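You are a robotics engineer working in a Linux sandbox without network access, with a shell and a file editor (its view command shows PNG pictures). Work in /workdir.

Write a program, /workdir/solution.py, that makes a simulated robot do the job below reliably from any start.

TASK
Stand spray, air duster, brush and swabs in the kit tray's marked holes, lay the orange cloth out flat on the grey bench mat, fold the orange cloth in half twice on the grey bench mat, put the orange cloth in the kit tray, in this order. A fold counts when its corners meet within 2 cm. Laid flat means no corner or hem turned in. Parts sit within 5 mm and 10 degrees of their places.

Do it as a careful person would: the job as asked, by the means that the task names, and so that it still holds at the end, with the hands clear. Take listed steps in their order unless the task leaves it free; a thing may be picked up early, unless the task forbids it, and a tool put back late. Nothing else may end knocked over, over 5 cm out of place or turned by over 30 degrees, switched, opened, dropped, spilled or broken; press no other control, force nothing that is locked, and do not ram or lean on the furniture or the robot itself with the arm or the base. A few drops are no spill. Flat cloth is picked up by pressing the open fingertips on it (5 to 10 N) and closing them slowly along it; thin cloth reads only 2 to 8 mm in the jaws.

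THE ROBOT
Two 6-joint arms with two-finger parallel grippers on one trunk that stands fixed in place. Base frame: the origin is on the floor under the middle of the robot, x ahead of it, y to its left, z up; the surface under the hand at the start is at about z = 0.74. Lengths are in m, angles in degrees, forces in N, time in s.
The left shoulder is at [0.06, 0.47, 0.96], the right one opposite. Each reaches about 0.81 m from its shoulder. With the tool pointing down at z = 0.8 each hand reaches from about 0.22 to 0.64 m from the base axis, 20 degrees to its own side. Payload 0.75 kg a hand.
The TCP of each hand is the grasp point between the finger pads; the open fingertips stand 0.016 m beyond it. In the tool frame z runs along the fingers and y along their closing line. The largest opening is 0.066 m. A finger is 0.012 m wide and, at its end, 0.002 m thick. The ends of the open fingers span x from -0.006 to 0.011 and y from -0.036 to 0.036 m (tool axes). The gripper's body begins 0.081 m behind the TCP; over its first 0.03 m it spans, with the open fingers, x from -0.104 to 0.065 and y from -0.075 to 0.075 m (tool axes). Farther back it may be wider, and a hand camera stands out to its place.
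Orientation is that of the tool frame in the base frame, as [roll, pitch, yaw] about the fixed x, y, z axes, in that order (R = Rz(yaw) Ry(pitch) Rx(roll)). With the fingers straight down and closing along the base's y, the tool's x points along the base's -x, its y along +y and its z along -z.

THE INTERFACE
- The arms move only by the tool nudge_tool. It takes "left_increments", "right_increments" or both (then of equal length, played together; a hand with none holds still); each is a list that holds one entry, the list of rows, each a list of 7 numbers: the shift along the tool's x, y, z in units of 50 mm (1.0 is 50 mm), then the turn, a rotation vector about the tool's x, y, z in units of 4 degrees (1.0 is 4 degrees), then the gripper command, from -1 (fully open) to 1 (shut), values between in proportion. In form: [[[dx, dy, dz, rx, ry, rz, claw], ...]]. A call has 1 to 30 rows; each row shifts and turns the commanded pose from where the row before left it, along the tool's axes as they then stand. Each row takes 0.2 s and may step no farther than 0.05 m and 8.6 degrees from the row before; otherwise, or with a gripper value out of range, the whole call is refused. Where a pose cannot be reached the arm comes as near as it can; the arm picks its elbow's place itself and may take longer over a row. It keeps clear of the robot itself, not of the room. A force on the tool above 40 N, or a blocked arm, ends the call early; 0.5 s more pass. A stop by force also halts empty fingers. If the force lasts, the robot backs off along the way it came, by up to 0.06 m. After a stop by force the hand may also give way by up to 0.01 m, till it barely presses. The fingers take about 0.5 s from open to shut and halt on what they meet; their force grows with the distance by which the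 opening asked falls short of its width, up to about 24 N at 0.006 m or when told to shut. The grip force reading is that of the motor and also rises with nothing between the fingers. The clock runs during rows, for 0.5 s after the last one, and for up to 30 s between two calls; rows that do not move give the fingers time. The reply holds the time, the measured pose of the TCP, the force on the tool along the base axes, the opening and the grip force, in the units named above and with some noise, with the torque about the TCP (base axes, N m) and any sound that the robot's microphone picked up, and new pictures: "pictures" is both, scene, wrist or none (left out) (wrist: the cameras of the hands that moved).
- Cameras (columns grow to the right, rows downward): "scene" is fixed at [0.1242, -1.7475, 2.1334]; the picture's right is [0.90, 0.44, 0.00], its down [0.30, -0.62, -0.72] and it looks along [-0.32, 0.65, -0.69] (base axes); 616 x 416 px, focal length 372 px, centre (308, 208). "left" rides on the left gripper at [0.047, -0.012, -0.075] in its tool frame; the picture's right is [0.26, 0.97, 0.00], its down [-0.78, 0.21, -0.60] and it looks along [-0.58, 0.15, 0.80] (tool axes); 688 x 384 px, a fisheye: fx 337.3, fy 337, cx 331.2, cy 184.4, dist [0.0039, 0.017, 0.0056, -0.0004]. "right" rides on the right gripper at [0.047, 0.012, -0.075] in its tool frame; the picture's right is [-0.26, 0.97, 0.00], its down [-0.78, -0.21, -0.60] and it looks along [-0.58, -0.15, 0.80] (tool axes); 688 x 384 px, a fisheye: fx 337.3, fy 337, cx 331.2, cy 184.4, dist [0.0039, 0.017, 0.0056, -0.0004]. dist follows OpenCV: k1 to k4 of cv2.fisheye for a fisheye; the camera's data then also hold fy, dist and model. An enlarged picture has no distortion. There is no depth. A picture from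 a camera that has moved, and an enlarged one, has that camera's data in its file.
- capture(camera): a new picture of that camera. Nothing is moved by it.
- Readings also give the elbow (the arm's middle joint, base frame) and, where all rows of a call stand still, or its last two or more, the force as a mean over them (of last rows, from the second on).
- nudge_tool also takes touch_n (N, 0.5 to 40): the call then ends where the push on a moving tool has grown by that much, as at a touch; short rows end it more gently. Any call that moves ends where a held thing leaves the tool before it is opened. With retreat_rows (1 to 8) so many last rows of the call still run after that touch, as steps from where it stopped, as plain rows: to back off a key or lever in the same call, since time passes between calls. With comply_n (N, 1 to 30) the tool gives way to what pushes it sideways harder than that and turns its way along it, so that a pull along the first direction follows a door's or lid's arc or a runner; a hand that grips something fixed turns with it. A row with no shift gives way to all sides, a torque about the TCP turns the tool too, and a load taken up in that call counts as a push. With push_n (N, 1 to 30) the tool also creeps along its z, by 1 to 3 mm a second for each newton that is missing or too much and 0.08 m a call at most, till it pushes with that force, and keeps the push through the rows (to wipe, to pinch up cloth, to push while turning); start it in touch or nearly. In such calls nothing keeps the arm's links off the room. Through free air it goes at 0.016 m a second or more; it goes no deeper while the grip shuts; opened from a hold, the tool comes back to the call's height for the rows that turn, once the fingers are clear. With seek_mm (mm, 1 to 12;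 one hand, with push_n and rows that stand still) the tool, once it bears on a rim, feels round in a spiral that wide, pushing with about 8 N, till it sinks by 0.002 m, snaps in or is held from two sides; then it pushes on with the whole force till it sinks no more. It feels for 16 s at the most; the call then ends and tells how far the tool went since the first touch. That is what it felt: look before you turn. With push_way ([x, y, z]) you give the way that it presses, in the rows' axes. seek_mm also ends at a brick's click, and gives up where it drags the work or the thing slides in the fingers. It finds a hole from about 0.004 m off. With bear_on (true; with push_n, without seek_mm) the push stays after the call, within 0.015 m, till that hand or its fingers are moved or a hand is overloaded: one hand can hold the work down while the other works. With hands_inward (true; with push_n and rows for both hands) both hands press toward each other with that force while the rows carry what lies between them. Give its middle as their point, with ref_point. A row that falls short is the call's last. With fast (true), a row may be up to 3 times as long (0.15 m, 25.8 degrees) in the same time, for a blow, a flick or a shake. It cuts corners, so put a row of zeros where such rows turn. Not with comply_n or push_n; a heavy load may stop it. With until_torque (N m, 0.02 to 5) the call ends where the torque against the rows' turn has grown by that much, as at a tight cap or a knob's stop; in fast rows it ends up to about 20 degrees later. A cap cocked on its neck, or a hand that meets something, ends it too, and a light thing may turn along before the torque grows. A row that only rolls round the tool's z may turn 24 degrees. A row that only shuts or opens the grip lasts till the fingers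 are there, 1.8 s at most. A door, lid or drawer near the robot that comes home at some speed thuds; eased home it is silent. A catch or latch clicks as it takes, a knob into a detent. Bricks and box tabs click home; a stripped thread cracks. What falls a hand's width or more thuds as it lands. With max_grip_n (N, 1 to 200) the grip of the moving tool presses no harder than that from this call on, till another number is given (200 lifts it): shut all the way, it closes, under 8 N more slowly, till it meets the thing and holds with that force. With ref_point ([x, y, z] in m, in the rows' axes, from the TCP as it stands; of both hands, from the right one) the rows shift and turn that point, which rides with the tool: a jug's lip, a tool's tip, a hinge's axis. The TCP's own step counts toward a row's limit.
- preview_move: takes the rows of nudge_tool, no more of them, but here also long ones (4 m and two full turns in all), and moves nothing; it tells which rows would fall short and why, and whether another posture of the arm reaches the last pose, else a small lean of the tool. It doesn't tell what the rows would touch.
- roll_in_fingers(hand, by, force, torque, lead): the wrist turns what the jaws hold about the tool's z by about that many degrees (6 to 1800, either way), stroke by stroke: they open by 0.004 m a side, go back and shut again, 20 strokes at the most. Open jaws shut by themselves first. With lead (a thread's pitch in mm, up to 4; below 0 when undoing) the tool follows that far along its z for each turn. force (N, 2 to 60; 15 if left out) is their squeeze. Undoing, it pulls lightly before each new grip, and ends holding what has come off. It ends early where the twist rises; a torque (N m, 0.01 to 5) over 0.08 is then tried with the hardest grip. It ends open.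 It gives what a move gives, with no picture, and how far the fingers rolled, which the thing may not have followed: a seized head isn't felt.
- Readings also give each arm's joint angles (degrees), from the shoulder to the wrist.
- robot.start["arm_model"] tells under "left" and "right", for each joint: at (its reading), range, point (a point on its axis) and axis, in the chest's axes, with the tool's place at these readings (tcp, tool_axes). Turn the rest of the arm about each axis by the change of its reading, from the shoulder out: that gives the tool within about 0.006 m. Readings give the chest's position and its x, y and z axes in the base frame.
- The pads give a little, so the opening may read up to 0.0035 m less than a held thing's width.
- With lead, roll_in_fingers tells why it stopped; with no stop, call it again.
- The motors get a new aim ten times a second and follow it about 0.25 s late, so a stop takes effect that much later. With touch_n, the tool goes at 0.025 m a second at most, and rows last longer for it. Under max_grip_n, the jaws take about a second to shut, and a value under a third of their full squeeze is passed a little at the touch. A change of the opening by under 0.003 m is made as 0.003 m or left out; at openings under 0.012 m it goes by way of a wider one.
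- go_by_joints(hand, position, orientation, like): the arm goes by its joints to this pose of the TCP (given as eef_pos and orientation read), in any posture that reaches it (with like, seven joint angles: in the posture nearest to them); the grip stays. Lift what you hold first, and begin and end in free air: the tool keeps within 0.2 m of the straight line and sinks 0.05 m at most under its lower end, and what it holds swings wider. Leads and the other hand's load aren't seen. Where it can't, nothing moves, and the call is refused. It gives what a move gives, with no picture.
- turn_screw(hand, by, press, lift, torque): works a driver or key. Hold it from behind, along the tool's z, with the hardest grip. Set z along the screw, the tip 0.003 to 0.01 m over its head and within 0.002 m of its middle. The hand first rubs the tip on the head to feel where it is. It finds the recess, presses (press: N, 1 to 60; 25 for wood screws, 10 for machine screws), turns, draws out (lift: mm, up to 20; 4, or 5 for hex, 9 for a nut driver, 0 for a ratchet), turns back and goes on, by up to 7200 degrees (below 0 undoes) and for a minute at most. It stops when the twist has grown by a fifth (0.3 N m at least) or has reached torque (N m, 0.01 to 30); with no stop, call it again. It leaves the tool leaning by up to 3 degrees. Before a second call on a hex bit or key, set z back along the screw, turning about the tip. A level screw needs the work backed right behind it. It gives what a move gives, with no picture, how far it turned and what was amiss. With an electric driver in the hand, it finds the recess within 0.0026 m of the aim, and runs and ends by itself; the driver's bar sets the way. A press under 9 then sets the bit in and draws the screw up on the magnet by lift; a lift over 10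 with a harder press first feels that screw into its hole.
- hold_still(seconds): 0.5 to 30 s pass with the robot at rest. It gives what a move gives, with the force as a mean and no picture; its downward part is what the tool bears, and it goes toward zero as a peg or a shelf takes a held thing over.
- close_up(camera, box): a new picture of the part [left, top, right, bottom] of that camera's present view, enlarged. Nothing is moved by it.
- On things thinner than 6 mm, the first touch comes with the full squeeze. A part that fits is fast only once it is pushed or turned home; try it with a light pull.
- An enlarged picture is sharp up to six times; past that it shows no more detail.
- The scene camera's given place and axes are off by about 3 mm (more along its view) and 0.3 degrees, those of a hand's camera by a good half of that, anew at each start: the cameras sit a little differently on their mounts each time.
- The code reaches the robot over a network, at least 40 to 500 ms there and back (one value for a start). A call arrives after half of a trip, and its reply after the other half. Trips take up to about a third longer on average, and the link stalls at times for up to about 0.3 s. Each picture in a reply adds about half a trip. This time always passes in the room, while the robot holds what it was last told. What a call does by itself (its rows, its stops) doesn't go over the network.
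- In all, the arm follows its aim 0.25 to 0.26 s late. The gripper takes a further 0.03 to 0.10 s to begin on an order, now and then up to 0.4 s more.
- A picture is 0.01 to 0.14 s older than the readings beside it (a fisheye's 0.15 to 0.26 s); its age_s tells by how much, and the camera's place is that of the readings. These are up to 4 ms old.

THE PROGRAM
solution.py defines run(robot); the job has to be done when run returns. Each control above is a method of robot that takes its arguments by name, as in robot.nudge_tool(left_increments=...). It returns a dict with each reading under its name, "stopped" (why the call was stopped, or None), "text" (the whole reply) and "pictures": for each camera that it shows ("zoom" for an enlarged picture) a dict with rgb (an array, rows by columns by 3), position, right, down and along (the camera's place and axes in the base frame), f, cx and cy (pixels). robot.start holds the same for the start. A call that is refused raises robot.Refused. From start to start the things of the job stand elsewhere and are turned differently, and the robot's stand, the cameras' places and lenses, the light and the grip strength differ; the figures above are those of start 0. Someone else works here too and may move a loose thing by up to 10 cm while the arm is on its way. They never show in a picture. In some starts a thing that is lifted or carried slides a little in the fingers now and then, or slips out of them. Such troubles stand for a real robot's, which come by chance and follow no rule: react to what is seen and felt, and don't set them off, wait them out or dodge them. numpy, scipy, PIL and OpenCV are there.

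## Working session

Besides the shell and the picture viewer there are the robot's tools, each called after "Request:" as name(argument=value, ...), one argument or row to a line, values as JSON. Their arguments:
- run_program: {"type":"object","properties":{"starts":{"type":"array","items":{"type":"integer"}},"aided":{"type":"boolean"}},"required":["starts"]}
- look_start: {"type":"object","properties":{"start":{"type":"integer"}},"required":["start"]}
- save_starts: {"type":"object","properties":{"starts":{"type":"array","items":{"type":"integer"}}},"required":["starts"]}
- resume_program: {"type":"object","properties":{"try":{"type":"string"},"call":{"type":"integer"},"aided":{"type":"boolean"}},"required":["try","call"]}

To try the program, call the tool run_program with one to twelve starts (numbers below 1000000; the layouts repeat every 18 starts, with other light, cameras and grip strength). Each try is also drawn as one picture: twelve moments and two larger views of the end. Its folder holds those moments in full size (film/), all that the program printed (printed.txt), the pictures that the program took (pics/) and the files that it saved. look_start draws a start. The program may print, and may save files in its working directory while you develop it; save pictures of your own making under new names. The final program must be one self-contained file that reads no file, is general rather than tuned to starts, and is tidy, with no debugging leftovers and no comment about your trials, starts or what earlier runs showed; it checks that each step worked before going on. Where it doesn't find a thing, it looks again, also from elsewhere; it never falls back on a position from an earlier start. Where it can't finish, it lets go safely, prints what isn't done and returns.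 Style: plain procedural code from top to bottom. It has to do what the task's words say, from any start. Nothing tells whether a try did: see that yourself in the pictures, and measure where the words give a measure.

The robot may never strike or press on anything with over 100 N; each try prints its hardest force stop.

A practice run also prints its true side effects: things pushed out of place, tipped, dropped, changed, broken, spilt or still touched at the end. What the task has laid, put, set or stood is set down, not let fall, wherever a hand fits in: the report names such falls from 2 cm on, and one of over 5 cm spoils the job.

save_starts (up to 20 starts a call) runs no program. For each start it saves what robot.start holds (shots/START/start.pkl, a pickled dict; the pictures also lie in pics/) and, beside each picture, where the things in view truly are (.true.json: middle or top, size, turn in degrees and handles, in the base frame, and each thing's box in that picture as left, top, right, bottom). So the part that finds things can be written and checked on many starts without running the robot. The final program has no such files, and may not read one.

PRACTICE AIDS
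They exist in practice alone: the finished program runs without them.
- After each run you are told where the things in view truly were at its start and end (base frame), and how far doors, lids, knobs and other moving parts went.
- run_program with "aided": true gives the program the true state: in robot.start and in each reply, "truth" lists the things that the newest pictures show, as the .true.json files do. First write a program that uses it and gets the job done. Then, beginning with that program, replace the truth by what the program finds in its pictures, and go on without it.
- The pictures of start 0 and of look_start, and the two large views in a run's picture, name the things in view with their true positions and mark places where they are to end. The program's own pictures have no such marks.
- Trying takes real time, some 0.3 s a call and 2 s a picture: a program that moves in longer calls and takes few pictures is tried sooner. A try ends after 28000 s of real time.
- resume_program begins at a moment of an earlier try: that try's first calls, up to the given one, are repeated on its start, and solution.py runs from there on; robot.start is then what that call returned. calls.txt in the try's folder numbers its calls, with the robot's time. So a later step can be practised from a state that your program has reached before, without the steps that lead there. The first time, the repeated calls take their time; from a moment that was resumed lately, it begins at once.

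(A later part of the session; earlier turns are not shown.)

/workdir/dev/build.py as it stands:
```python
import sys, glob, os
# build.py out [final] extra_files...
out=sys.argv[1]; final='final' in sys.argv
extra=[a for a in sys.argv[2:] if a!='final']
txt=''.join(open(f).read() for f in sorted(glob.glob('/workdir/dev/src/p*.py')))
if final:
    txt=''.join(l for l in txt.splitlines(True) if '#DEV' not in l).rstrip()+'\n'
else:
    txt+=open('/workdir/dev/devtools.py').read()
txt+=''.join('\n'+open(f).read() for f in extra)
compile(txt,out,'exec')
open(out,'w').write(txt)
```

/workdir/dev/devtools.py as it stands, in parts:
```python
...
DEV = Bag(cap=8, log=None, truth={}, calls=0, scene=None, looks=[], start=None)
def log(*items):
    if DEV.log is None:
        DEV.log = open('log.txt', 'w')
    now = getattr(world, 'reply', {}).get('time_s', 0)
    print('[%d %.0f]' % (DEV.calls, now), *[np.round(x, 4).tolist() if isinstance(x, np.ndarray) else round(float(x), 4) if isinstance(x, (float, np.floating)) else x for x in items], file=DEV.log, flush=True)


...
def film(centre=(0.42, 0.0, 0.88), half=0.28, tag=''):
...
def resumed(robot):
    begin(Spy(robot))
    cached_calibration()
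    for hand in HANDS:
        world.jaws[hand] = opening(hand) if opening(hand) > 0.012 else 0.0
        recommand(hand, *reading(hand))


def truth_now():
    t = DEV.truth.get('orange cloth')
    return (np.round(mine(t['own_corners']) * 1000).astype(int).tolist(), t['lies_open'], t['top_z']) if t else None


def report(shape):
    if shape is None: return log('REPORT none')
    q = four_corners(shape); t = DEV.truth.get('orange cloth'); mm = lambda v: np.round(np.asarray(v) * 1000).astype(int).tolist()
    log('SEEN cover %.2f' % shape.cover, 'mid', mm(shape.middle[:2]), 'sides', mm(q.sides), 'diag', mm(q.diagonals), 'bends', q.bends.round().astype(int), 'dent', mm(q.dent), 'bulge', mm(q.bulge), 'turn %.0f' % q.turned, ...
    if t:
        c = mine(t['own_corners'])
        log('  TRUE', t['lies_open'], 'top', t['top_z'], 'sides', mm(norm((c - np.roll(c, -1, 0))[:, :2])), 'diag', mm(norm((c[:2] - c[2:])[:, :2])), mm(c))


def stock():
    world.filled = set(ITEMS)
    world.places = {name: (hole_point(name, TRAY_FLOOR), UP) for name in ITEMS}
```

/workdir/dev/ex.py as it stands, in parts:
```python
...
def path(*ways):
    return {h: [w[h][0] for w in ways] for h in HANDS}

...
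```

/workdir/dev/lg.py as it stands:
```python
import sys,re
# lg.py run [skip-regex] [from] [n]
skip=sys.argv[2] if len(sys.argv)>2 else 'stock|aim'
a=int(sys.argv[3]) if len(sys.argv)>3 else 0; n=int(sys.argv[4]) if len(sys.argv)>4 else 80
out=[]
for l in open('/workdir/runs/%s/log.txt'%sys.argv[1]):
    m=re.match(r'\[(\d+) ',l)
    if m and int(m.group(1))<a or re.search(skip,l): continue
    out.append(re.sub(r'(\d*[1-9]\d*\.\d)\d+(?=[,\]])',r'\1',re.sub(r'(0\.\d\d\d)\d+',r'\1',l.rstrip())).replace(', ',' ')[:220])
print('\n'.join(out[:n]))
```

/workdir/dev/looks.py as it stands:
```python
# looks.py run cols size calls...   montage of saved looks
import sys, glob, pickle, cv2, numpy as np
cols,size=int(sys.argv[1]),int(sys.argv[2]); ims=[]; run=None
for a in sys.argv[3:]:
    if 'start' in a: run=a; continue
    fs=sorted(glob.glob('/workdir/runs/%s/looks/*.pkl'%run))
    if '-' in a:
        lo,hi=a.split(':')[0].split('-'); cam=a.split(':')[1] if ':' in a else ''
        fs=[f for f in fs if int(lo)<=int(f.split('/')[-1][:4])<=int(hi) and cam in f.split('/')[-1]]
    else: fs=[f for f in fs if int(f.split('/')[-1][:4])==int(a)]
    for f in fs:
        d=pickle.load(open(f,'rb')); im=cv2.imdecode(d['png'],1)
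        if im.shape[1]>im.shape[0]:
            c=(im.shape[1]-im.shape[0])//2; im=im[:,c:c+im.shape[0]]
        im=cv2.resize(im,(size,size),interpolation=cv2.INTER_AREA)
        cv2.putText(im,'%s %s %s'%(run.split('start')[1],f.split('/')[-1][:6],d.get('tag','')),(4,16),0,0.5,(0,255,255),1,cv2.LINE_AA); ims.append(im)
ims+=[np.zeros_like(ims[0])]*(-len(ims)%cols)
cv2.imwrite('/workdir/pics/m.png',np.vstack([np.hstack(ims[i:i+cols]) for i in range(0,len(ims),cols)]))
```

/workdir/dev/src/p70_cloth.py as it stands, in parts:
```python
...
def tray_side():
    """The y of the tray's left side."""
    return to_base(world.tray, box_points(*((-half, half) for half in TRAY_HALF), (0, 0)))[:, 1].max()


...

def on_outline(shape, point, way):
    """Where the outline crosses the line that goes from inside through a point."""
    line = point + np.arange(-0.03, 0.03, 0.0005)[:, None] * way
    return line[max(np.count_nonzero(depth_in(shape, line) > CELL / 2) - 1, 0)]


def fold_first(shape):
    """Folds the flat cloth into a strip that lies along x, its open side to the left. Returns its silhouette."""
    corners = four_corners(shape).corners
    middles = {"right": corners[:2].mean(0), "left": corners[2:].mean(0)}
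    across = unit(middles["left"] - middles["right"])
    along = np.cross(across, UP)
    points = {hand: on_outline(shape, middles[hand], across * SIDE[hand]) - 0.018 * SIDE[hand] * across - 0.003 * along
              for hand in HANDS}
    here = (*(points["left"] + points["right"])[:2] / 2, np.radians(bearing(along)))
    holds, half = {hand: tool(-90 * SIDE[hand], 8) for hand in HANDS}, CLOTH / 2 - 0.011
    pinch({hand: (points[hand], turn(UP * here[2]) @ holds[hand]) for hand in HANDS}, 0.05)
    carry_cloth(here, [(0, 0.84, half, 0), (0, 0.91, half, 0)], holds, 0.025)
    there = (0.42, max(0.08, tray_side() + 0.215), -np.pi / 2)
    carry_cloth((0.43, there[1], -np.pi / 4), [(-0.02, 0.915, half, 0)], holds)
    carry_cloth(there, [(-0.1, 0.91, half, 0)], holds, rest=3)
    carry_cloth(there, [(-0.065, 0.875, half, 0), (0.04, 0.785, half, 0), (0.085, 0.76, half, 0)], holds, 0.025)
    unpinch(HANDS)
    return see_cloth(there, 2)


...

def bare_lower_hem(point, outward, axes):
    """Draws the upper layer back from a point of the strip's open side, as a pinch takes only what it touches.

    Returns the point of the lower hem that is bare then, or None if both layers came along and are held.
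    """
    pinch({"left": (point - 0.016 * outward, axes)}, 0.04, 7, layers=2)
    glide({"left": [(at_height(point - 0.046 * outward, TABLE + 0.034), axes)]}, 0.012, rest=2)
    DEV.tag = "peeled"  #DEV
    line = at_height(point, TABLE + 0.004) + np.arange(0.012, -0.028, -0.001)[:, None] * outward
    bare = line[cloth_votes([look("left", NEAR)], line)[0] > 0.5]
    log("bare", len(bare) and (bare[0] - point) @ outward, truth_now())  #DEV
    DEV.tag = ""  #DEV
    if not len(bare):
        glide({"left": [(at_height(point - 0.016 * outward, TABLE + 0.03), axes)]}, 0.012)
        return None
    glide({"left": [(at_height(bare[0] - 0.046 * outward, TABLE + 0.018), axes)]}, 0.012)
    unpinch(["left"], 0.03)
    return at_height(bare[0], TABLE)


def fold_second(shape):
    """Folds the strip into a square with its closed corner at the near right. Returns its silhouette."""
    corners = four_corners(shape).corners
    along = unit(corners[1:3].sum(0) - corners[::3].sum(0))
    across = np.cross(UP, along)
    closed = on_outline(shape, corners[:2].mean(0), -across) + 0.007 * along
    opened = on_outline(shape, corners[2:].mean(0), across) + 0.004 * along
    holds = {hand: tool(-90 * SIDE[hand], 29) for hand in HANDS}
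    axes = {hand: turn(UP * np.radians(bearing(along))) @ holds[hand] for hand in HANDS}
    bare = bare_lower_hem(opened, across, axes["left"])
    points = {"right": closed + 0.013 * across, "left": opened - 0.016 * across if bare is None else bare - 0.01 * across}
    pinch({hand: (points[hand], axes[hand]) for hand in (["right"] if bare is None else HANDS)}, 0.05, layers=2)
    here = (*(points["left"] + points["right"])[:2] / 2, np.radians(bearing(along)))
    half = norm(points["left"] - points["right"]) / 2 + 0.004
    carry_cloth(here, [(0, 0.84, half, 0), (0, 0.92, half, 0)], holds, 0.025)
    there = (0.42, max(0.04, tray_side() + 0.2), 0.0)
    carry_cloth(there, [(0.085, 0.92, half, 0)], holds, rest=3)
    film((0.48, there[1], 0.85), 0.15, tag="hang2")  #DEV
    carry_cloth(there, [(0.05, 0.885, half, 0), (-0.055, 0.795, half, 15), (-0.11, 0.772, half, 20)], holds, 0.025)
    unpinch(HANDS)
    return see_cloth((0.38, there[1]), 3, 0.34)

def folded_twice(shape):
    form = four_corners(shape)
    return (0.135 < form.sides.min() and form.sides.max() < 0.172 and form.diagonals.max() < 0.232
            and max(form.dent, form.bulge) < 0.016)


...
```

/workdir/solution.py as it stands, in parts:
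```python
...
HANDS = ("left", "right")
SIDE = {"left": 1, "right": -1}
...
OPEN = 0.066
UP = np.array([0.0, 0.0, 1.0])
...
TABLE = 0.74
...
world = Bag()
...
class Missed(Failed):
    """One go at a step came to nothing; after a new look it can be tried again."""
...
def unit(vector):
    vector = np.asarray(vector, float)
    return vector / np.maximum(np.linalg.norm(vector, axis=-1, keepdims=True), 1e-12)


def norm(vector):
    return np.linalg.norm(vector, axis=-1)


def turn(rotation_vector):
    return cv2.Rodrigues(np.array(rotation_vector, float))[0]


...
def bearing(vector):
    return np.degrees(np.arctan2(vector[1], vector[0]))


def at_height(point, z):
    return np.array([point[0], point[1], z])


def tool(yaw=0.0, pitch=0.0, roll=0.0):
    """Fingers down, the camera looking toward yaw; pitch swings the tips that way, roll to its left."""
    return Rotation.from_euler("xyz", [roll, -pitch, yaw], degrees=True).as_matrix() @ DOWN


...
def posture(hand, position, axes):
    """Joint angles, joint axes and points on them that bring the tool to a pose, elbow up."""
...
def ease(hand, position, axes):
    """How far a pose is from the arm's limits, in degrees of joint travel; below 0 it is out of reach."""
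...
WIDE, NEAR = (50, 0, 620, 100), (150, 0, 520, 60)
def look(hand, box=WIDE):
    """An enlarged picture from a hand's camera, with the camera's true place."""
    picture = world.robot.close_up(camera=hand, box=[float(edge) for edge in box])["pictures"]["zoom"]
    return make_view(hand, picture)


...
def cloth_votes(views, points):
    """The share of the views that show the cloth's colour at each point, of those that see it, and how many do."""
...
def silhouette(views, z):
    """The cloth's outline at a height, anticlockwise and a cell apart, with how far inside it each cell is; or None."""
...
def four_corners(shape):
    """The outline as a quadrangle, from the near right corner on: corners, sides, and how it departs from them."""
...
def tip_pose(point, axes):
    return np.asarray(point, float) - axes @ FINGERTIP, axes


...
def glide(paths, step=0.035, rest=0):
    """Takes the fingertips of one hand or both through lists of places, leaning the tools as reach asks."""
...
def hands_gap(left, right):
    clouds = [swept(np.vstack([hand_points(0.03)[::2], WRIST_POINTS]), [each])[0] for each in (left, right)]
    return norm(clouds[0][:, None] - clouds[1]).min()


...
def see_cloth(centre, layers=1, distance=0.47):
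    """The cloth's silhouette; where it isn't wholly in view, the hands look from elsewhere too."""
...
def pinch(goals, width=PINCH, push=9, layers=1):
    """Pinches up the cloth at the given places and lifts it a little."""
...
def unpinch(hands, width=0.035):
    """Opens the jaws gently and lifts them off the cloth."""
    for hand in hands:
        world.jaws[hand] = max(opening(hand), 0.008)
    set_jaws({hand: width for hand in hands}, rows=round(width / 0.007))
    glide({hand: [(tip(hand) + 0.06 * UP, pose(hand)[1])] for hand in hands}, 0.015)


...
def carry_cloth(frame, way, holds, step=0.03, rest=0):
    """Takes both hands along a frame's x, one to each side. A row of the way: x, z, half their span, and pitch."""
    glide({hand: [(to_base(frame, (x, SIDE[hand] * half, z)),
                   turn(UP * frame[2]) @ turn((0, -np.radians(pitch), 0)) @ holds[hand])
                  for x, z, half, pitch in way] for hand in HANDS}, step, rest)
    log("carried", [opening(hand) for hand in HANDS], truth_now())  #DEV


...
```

View /workdir/pics/m.png

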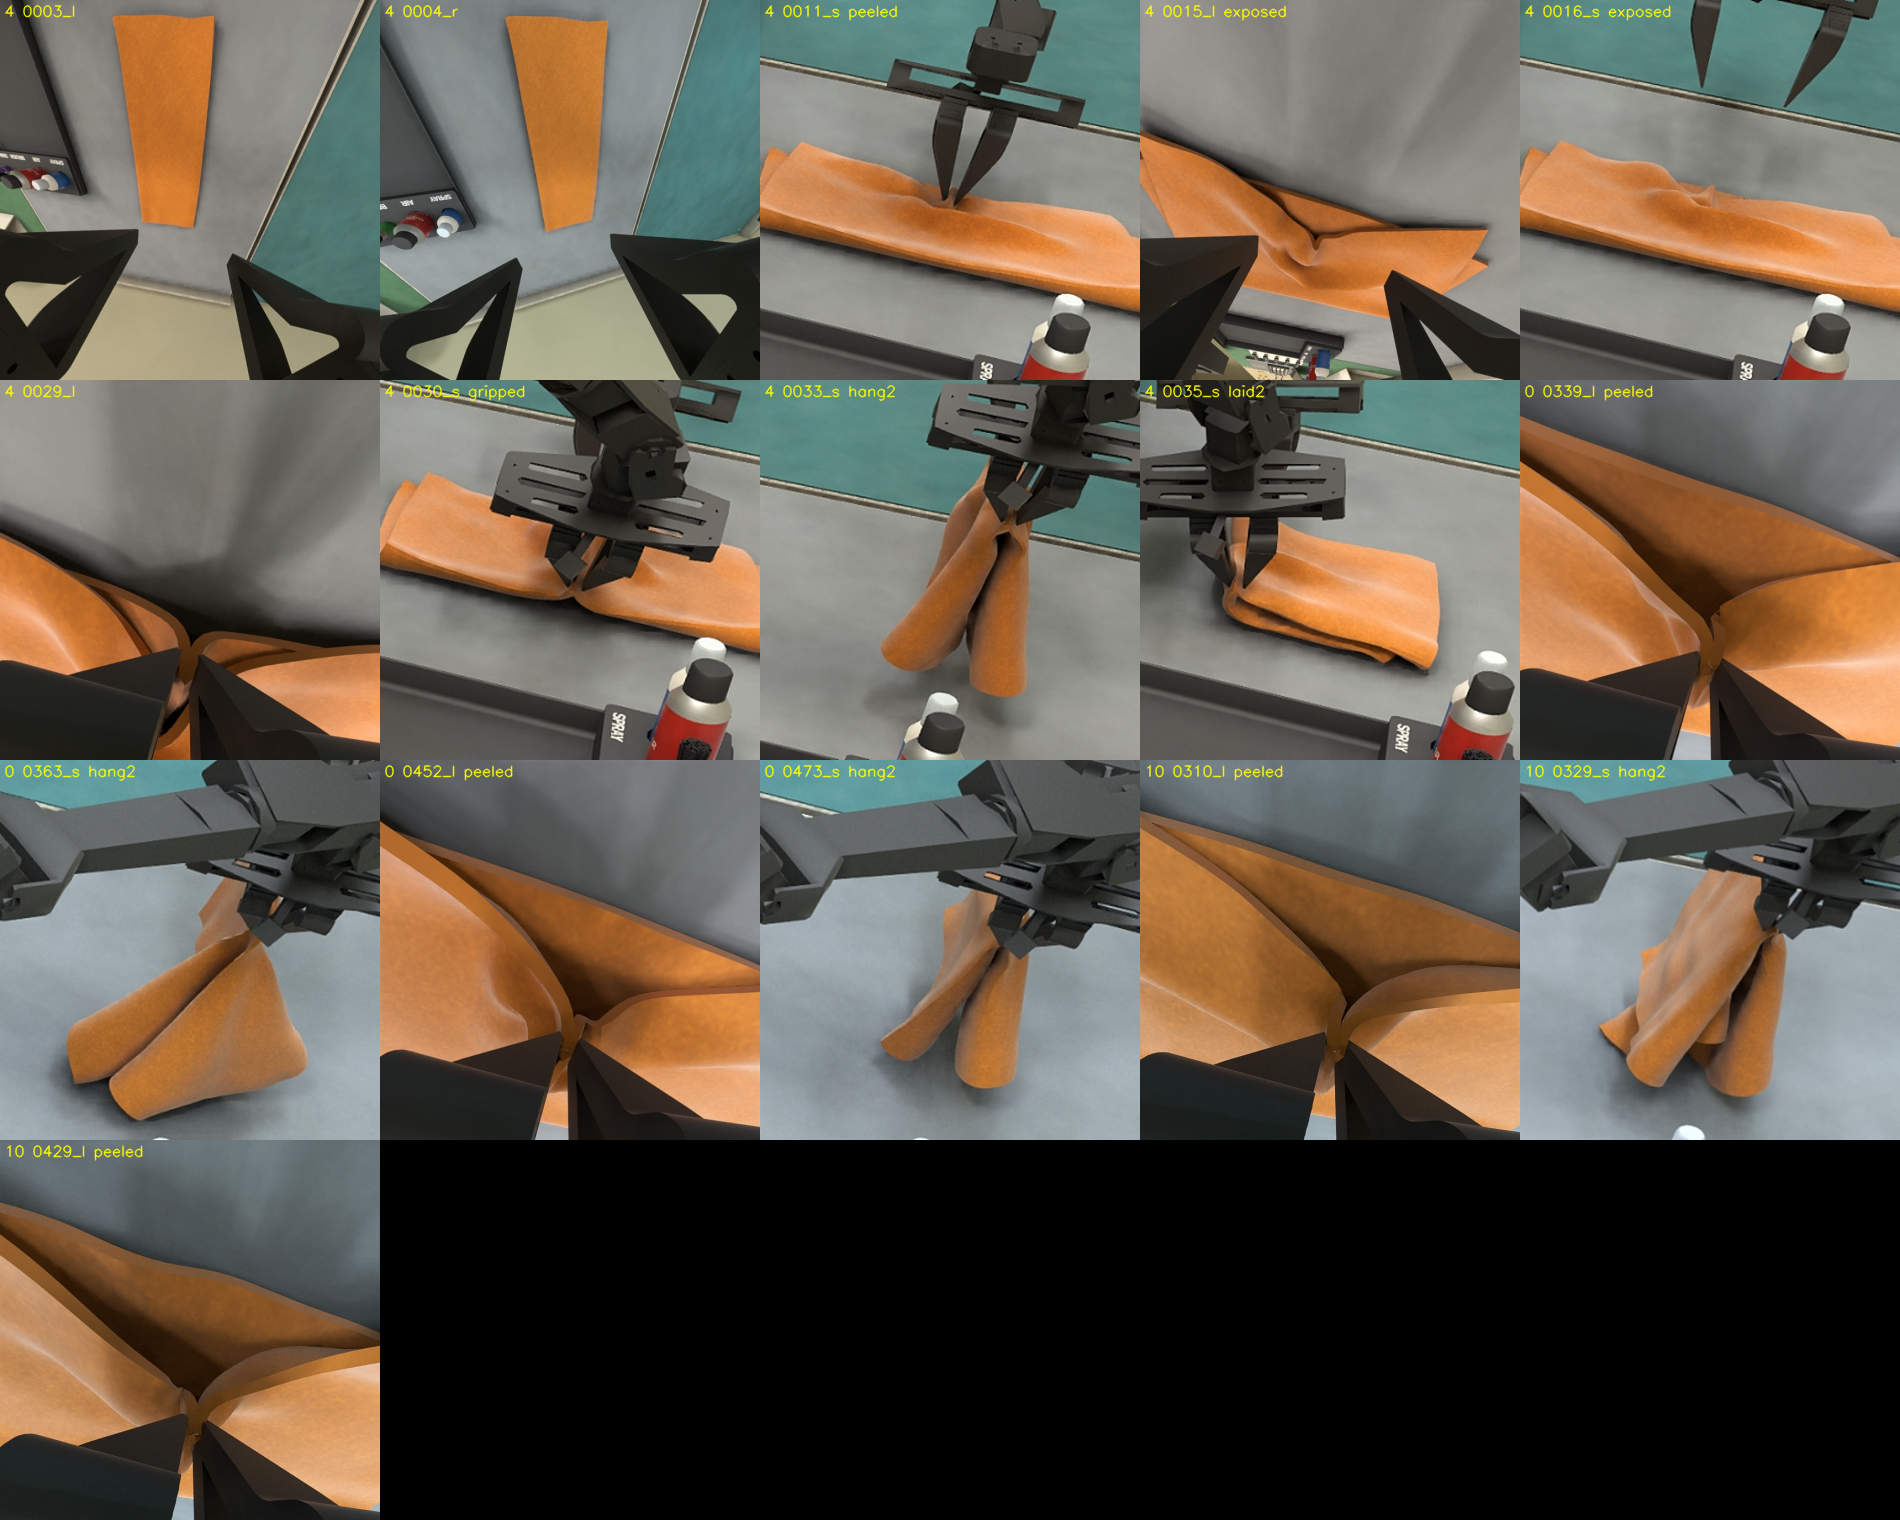

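```bash
cd /workdir
python3 - <<'EOF'
p='dev/src/p70_cloth.py'; s=open(p).read()
s=s.replace("- 0.018 * SIDE[hand] * across - 0.003 * along\n              for hand in HANDS}","- 0.018 * SIDE[hand] * across - bias * along\n              for hand, bias in zip(HANDS, (0.007, 0.004))}")
a=s.index("def bare_lower_hem"); b=s.index("def folded_twice")
s=s[:a]+'''def bare_lower_hem(point, outward, axes):
    """Draws the upper layer back from a point of the strip's open side, as a pinch takes only what it touches.

    Returns the point of the lower hem that is bare then.
    """
    pinch({"left": (point - 0.016 * outward, axes)}, 0.04, 7, layers=2)
    glide({"left": [(at_height(point - 0.05 * outward, TABLE + 0.034), axes),
                    (at_height(point - PEEL * outward, TABLE + 0.02), axes)]}, 0.012)
    unpinch(["left"], 0.025)
    world.jaws["left"] = OPEN
    glide({"left": [(point + 0.04 * outward + 0.1 * UP, axes)]}, 0.02, rest=2)
    DEV.tag = "peeled"  #DEV
    line = at_height(point, TABLE + 0.004) + np.arange(0.02, -0.04, -0.001)[:, None] * outward
    bare = line[cloth_votes([look("left", NEAR)], line)[0] > 0.5]
    log("bare", len(bare) and (bare[0] - point) @ outward, truth_now())  #DEV
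    DEV.tag = ""  #DEV
    if not len(bare):
        raise Missed("the cloth's lower hem is not where it was")
    return at_height(bare[0], TABLE)


def fold_second(shape):
    """Folds the strip into a square with its closed corner at the near right. Returns its silhouette."""
    corners = four_corners(shape).corners
    along = unit(corners[1:3].sum(0) - corners[::3].sum(0))
    across = np.cross(UP, along)
    closed = on_outline(shape, corners[:2].mean(0), -across) + 0.007 * along
    opened = on_outline(shape, corners[2:].mean(0), across) + 0.004 * along
    holds = {hand: tool(90 * SIDE[hand], -pitch) for hand, pitch in zip(HANDS, (18, 8))}
    axes = {hand: turn(UP * np.radians(bearing(along))) @ holds[hand] for hand in HANDS}
    points = {"right": closed + 0.013 * across, "left": bare_lower_hem(opened, across, axes["left"]) - 0.009 * across}
    log("gap", hands_gap(*(tip_pose(points[hand], axes[hand]) for hand in HANDS)))  #DEV
    pinch({hand: (points[hand], axes[hand]) for hand in HANDS}, 0.047, layers=2)
    here = (*(points["left"] + points["right"])[:2] / 2, np.radians(bearing(along)))
    half = norm(points["left"] - points["right"]) / 2 + 0.004
    carry_cloth(here, [(0, 0.84, half, 0), (0, 0.92, half, 0)], holds, 0.025)
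    there = (0.42, max(0.04, tray_side() + 0.2), 0.0)
    carry_cloth(there, [(0.085, 0.92, half, 0)], holds, rest=3)
    film((0.48, there[1], 0.85), 0.15, tag="hang2")  #DEV
    carry_cloth(there, [(0.05, 0.885, half, 0), (-0.055, 0.795, half, 10), (-0.11, 0.772, half, 12)], holds, 0.025)
    unpinch(HANDS)
    return see_cloth((0.38, there[1]), 3, 0.34)


'''+s[b:]
s=s.replace("def on_outline(","PEEL = 0.075\n\n\ndef on_outline(")
open(p,'w').write(s)
p='dev/devtools.py'; s=open(p).read()
s=s.replace("'diag', mm(norm((c[:2] - c[2:])[:, :2])), mm(c))","'diag', mm(norm((c[:2] - c[2:])[:, :2])), mm(c), 'SPREAD %d' % mm(norm(c[:, None, :2] - c[:, :2]).max()) if t['lies_open'] < 0.36 else '')")
open(p,'w').write(s)
EOF
cat > dev/r_fold2.py <<'EOF'
def run(robot):
    resumed(robot)
    stock()
    try:
        shape = see_cloth((0.42, 0.06), 2)
        shape = fold_second(shape)
        log('folded_twice', folded_twice(shape))
    except Failed as e:
        print('FAILED', e); log('FAILED', e)
EOF
python3 dev/build.py solution.py dev/r_fold2.py
cat > dev/an25.py <<'EOF'
import sys; sys.path.insert(0,'/workdir/dev')
from off import *
for hand,pitch in zip(HANDS,(18,8)):
    for x,z,p in ((0.42,0.745,0),(0.505,0.92,0),(0.365,0.795,10),(0.31,0.772,12)):
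        ax=turn((0,-np.radians(p),0))@tool(90*SIDE[hand],-pitch)
        g=tip_pose((x,0.04+SIDE[hand]*0.07,z),ax); print(hand,x,z,posture(hand,*g).angles.round(),round(ease(hand,*g),1))
print(hands_gap(*[tip_pose((0.42,0.04+SIDE[h]*0.063,0.745),tool(90*SIDE[h],-p)) for h,p in zip(HANDS,(18,8))]))
EOF
python3 dev/an25.py
```

```text
left 0.42 0.745 [ -39.  -38.   81.  -23.   39. -112.] 23.6
left 0.505 0.92 [ -33.  -40.   47.  -16.   74. -120.] 13.4
left 0.365 0.795 [ -47.  -54.   98.  -12.   26. -126.] 11.1
left 0.31 0.772 [ -54.  -55.  108.   -4.   16. -139.] 0.7
right 0.42 0.745 [ 48. -26.  53.   6.  57. 135.] 16.3
right 0.505 0.92 [ 42. -16.  -0.   6. 101. 134.] -41.2
right 0.365 0.795 [ 57. -41.  72.  -5.  47. 149.] 19.9
right 0.31 0.772 [ 63. -43.  82. -11.  39. 160.] 8.7
0.04657991936324785
```

Request:
resume_program(
  try="033_start4",
  call=305,
  aided=true,
)

```text
start 4: the program ran to its end; ended at 490 s after 34 calls; force stops 0; side effects: none; picture: runs/040_start4/film.png
truly, at the start (base frame, m): screen spray bottle middle [0.259, 0.098, 0.795], turned 136.0 degrees; air duster can middle [0.602, 0.207, 0.802], turned -110.0 degrees; keyboard brush middle [0.29, 0.163, 0.788], turned -58.0 degrees; swab tube middle [0.378, 0.142, 0.783], turned -144.0 degrees; orange cloth middle [0.449, -0.031, 0.759], its own corners [[0.348, 0.009, 0.767], [0.433, -0.053, 0.743], [0.527, -0.183, 0.748], [0.535, 0.1, 0.745]], 38% lying open; grey bench mat top [0.484, -0.048, 0.74], turned -90.0 degrees; kit tray top [0.315, -0.29, 0.744], turned -90.0 degrees; kit tray middle [0.355, -0.29, 0.757], turned -90.0 degrees
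truly, at the end (base frame, m): screen spray bottle middle [0.473, -0.211, 0.799], turned 98.0 degrees; air duster can middle [0.471, -0.267, 0.806], turned -105.0 degrees; keyboard brush middle [0.471, -0.323, 0.792], turned -67.0 degrees; swab tube middle [0.471, -0.371, 0.787], turned -132.0 degrees; orange cloth middle [0.368, 0.038, 0.753], its own corners [[0.432, 0.101, 0.743], [0.441, 0.107, 0.743], [0.444, 0.11, 0.752], [0.441, 0.12, 0.755]], 27% lying open; grey bench mat top [0.484, -0.048, 0.74], turned -90.0 degrees; kit tray top [0.315, -0.29, 0.744], turned -90.0 degrees; kit tray middle [0.355, -0.29, 0.757], turned -90.0 degrees
```

```bash
cd /workdir; python3 dev/lg.py 040_start4 'hems|^ ' 0 42; python3 dev/looks.py 4 450 040_start4 5-40
```

```text
[5 429] SEEN cover 0.51 mid [405 60] sides [316 151 314 153] diag [347 351] bends [85 85 69 82] dent 1 bulge 7 turn 0
[5 429]   TRUE 0.51 top 0.759 sides [4 318 18 317] diag [319 316] [[246 134 756] [247 130 748] [565 118 744] [563 136 743]]
[10 438] down [('left' array([-0.845  0.533  8.0]) np.float64(5.9))]
[12 442] pinched [0.003]
[17 450] bare -0.005 ([[293 155 751] [252 130 754] [565 119 744] [529 152 743]] 0.49 0.769)
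[17 450] gap 0.051
[22 459] down [('left' array([-3.4  3.2  4.9]) np.float64(8.0)) ('right' array([-0.286 -2.5  2.537 ]) np.float64(11.3))]
[24 468] pinched [0.003 0.006]
[25 470] carried [0.003 0.004] ([[385 127 757] [391 129 757] [414 131 756] [421 148 776]] 0.1 0.915)
[26 472] carried [0.003 0.004] ([[490 107 767] [496 107 767] [522 108 767] [528 122 786]] 0.11 0.93)
[27 472] hang2 cloth [[0.485 0.107 0.767] [0.49 0.107 0.767] [0.515 0.108 0.766] [0.523 0.122 0.785]] 0.1 0.93
[28 476] carried [0.003 0.004] ([[435 98 743] [444 104 743] [447 106 751] [446 117 754]] 0.26 0.782)
[33 490] SEEN cover 0.26 mid [373 33] sides [160 156 149 153] diag [217 219] bends [63 77 73 66] dent 2 bulge 10 turn 1
[33 490]   TRUE 0.27 top 0.776 sides [11 4 10 21] diag [15 13] [[435 98 743] [444 104 743] [447 107 752] [444 117 755]] SPREAD 21
[33 490] folded_twice True
```

View /workdir/pics/m.png

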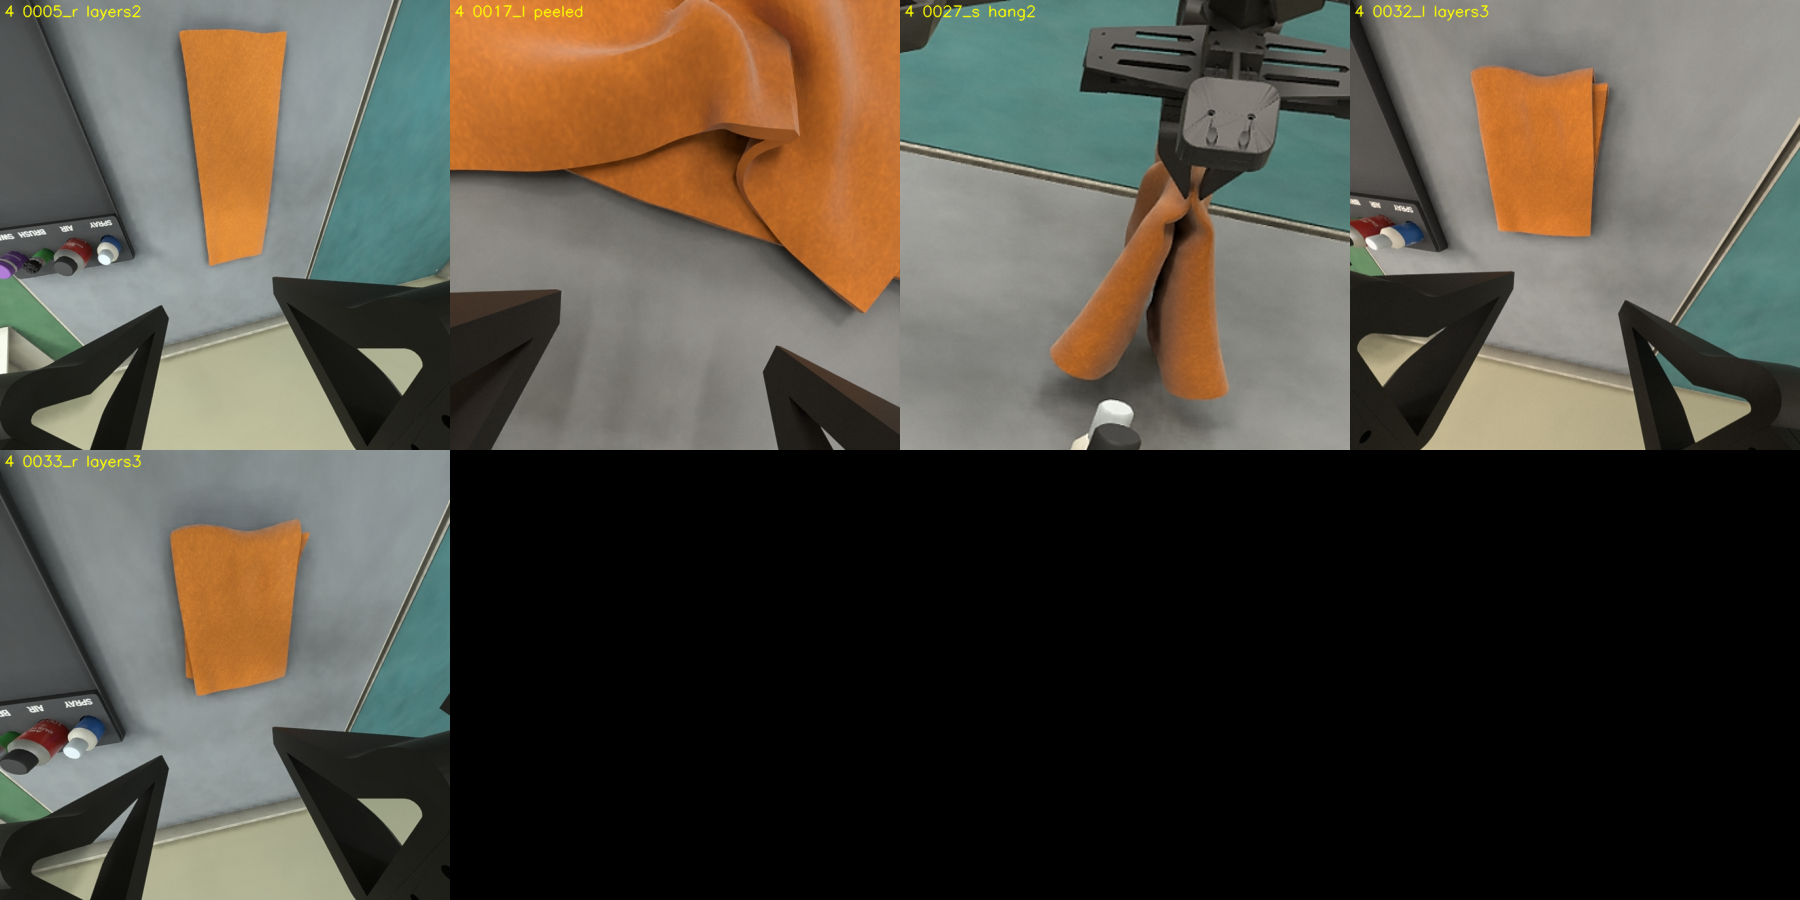

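```bash
cd /workdir; grep -n "plan swabs" runs/039_start13/log.txt; python3 dev/lg.py 039_start13 'stock|aim' 170 90
```

```text
68:[191 225] plan swabs left False [-163.3243, 27.0, 0.0]
78:[212 251] plan swabs right True [145.8801, 27.0, 0.0]
86:[233 283] plan swabs right True [177.4109, 18.0, 0.0]
91:[250 308] plan swabs right True [177.5362, 27.0, 0.0]
95:[263 328] plan swabs right True [177.5995, 27.0, 0.0]
98:[274 346] plan swabs right True [177.5535, 27.0, 0.0]
102:[287 363] plan swabs right True [161.7703, 27.0, 0.0]
105:[298 380] plan swabs right True [177.6478, 27.0, 0.0]
108:[309 398] plan swabs right True [176.7248, 27.0, 0.0]
[182 215] lowered [473.0 -327.0 765.6] [1.9 2.3 6.7] [1.1 -0.4 1.2] 4.0
[189 221] lowered [473.7 -326.1 743.6] [2.6 3.3 9.3] [0.0 -1.6 8.1] 6.0
[191 225] plan swabs left False [-163.3 27.0 0.0]
[200 238] gripped swabs 0.023 28.9 [-2.5 1.2 0.871]
[200 238] spot [0.239 0.047 0.74] -186.9977
[202 239] fingers 1.3584 0.000 0.0 -0.025 35
[202 239] hold swabs [-0.680 1.8 -6.3] [1.2 -3.1 -0.504]
[204 242] fingers 1.2713 0.000 -0.025 -0.025 36
[204 242] hold swabs [-1.0 -0.293 0.353] [0.276 0.165 -0.141]
[210 247] lowered [239.7 48.4 746.5] [4.6 -2.2 5.0] [2.1 -1.2 5.5] 3.8
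[212 251] plan swabs right True [145.8 27.0 0.0]
[222 268] gripped swabs 0.024 27.5 [-2.0 0.617 4.4]
[224 269] fingers 1.4542 0.000 0.0 0.0 36
[224 269] hold swabs [-0.494 -0.017 -3.3] [0.687 0.064 -0.341]
[225 269] STOP stopped in row 5 (right hand): the held thing left the tool; the commanded pose is now the measured one
[233 283] plan swabs right True [177.4 18.0 0.0]
[242 296] gripped swabs 0.0 22.7 [2.4 -2.3 0.059]
[250 308] plan swabs right True [177.5 27.0 0.0]
[263 328] plan swabs right True [177.5 27.0 0.0]
[274 346] plan swabs right True [177.5 27.0 0.0]
[280 356] TEXT right hand out of reach approached as far as the arm can: row 1 (row 1: the arm is stretched; short by 0.003 m and 0.0 degrees)
[287 363] plan swabs right True [161.7 27.0 0.0]
[298 380] plan swabs right True [177.6 27.0 0.0]
[309 398] plan swabs right True [176.7 27.0 0.0]
[318 410] gripped swabs 0.022 29.5 [-1.1 -3.0 -6.8]
[320 412] fingers 1.1925 0.012 0.175 0.05 15
[320 412] hold swabs [2.5 -3.7 -17.2] [-9.2 2.8 6.0]
[322 417] fingers 1.1379 0.012 0.15 0.025 17
[322 417] hold swabs [-0.355 0.581 0.689] [0.843 -0.062 -0.658]
[322 417] hole 0.766 [-1.0 -2.0 0.0]
[328 422] lowered [470.6 -376.4 770.7] [-5.7 -0.740 -3.1] [-2.5 0.6 5.4] 3.7
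[332 427] lowered [471.5 -377.0 774.3] [-7.9 -1.8 -4.0] [-5.2 -0.8 4.7] 4.0
[336 431] lowered [474.1 -376.6 775.5] [-8.5 1.1 -4.0] [-4.2 -1.2 4.7] 3.0
[338 434] lowered [475.5 -374.1 774.5] [-4.7 3.0 -0.607] [-4.0 0.5 7.6] 6.0
[339 434] STOP stopped in row 2 (right hand): the held thing left the tool; the commanded pose is now the measured one
[347 445] FAILED no hand can get at the swabs
```

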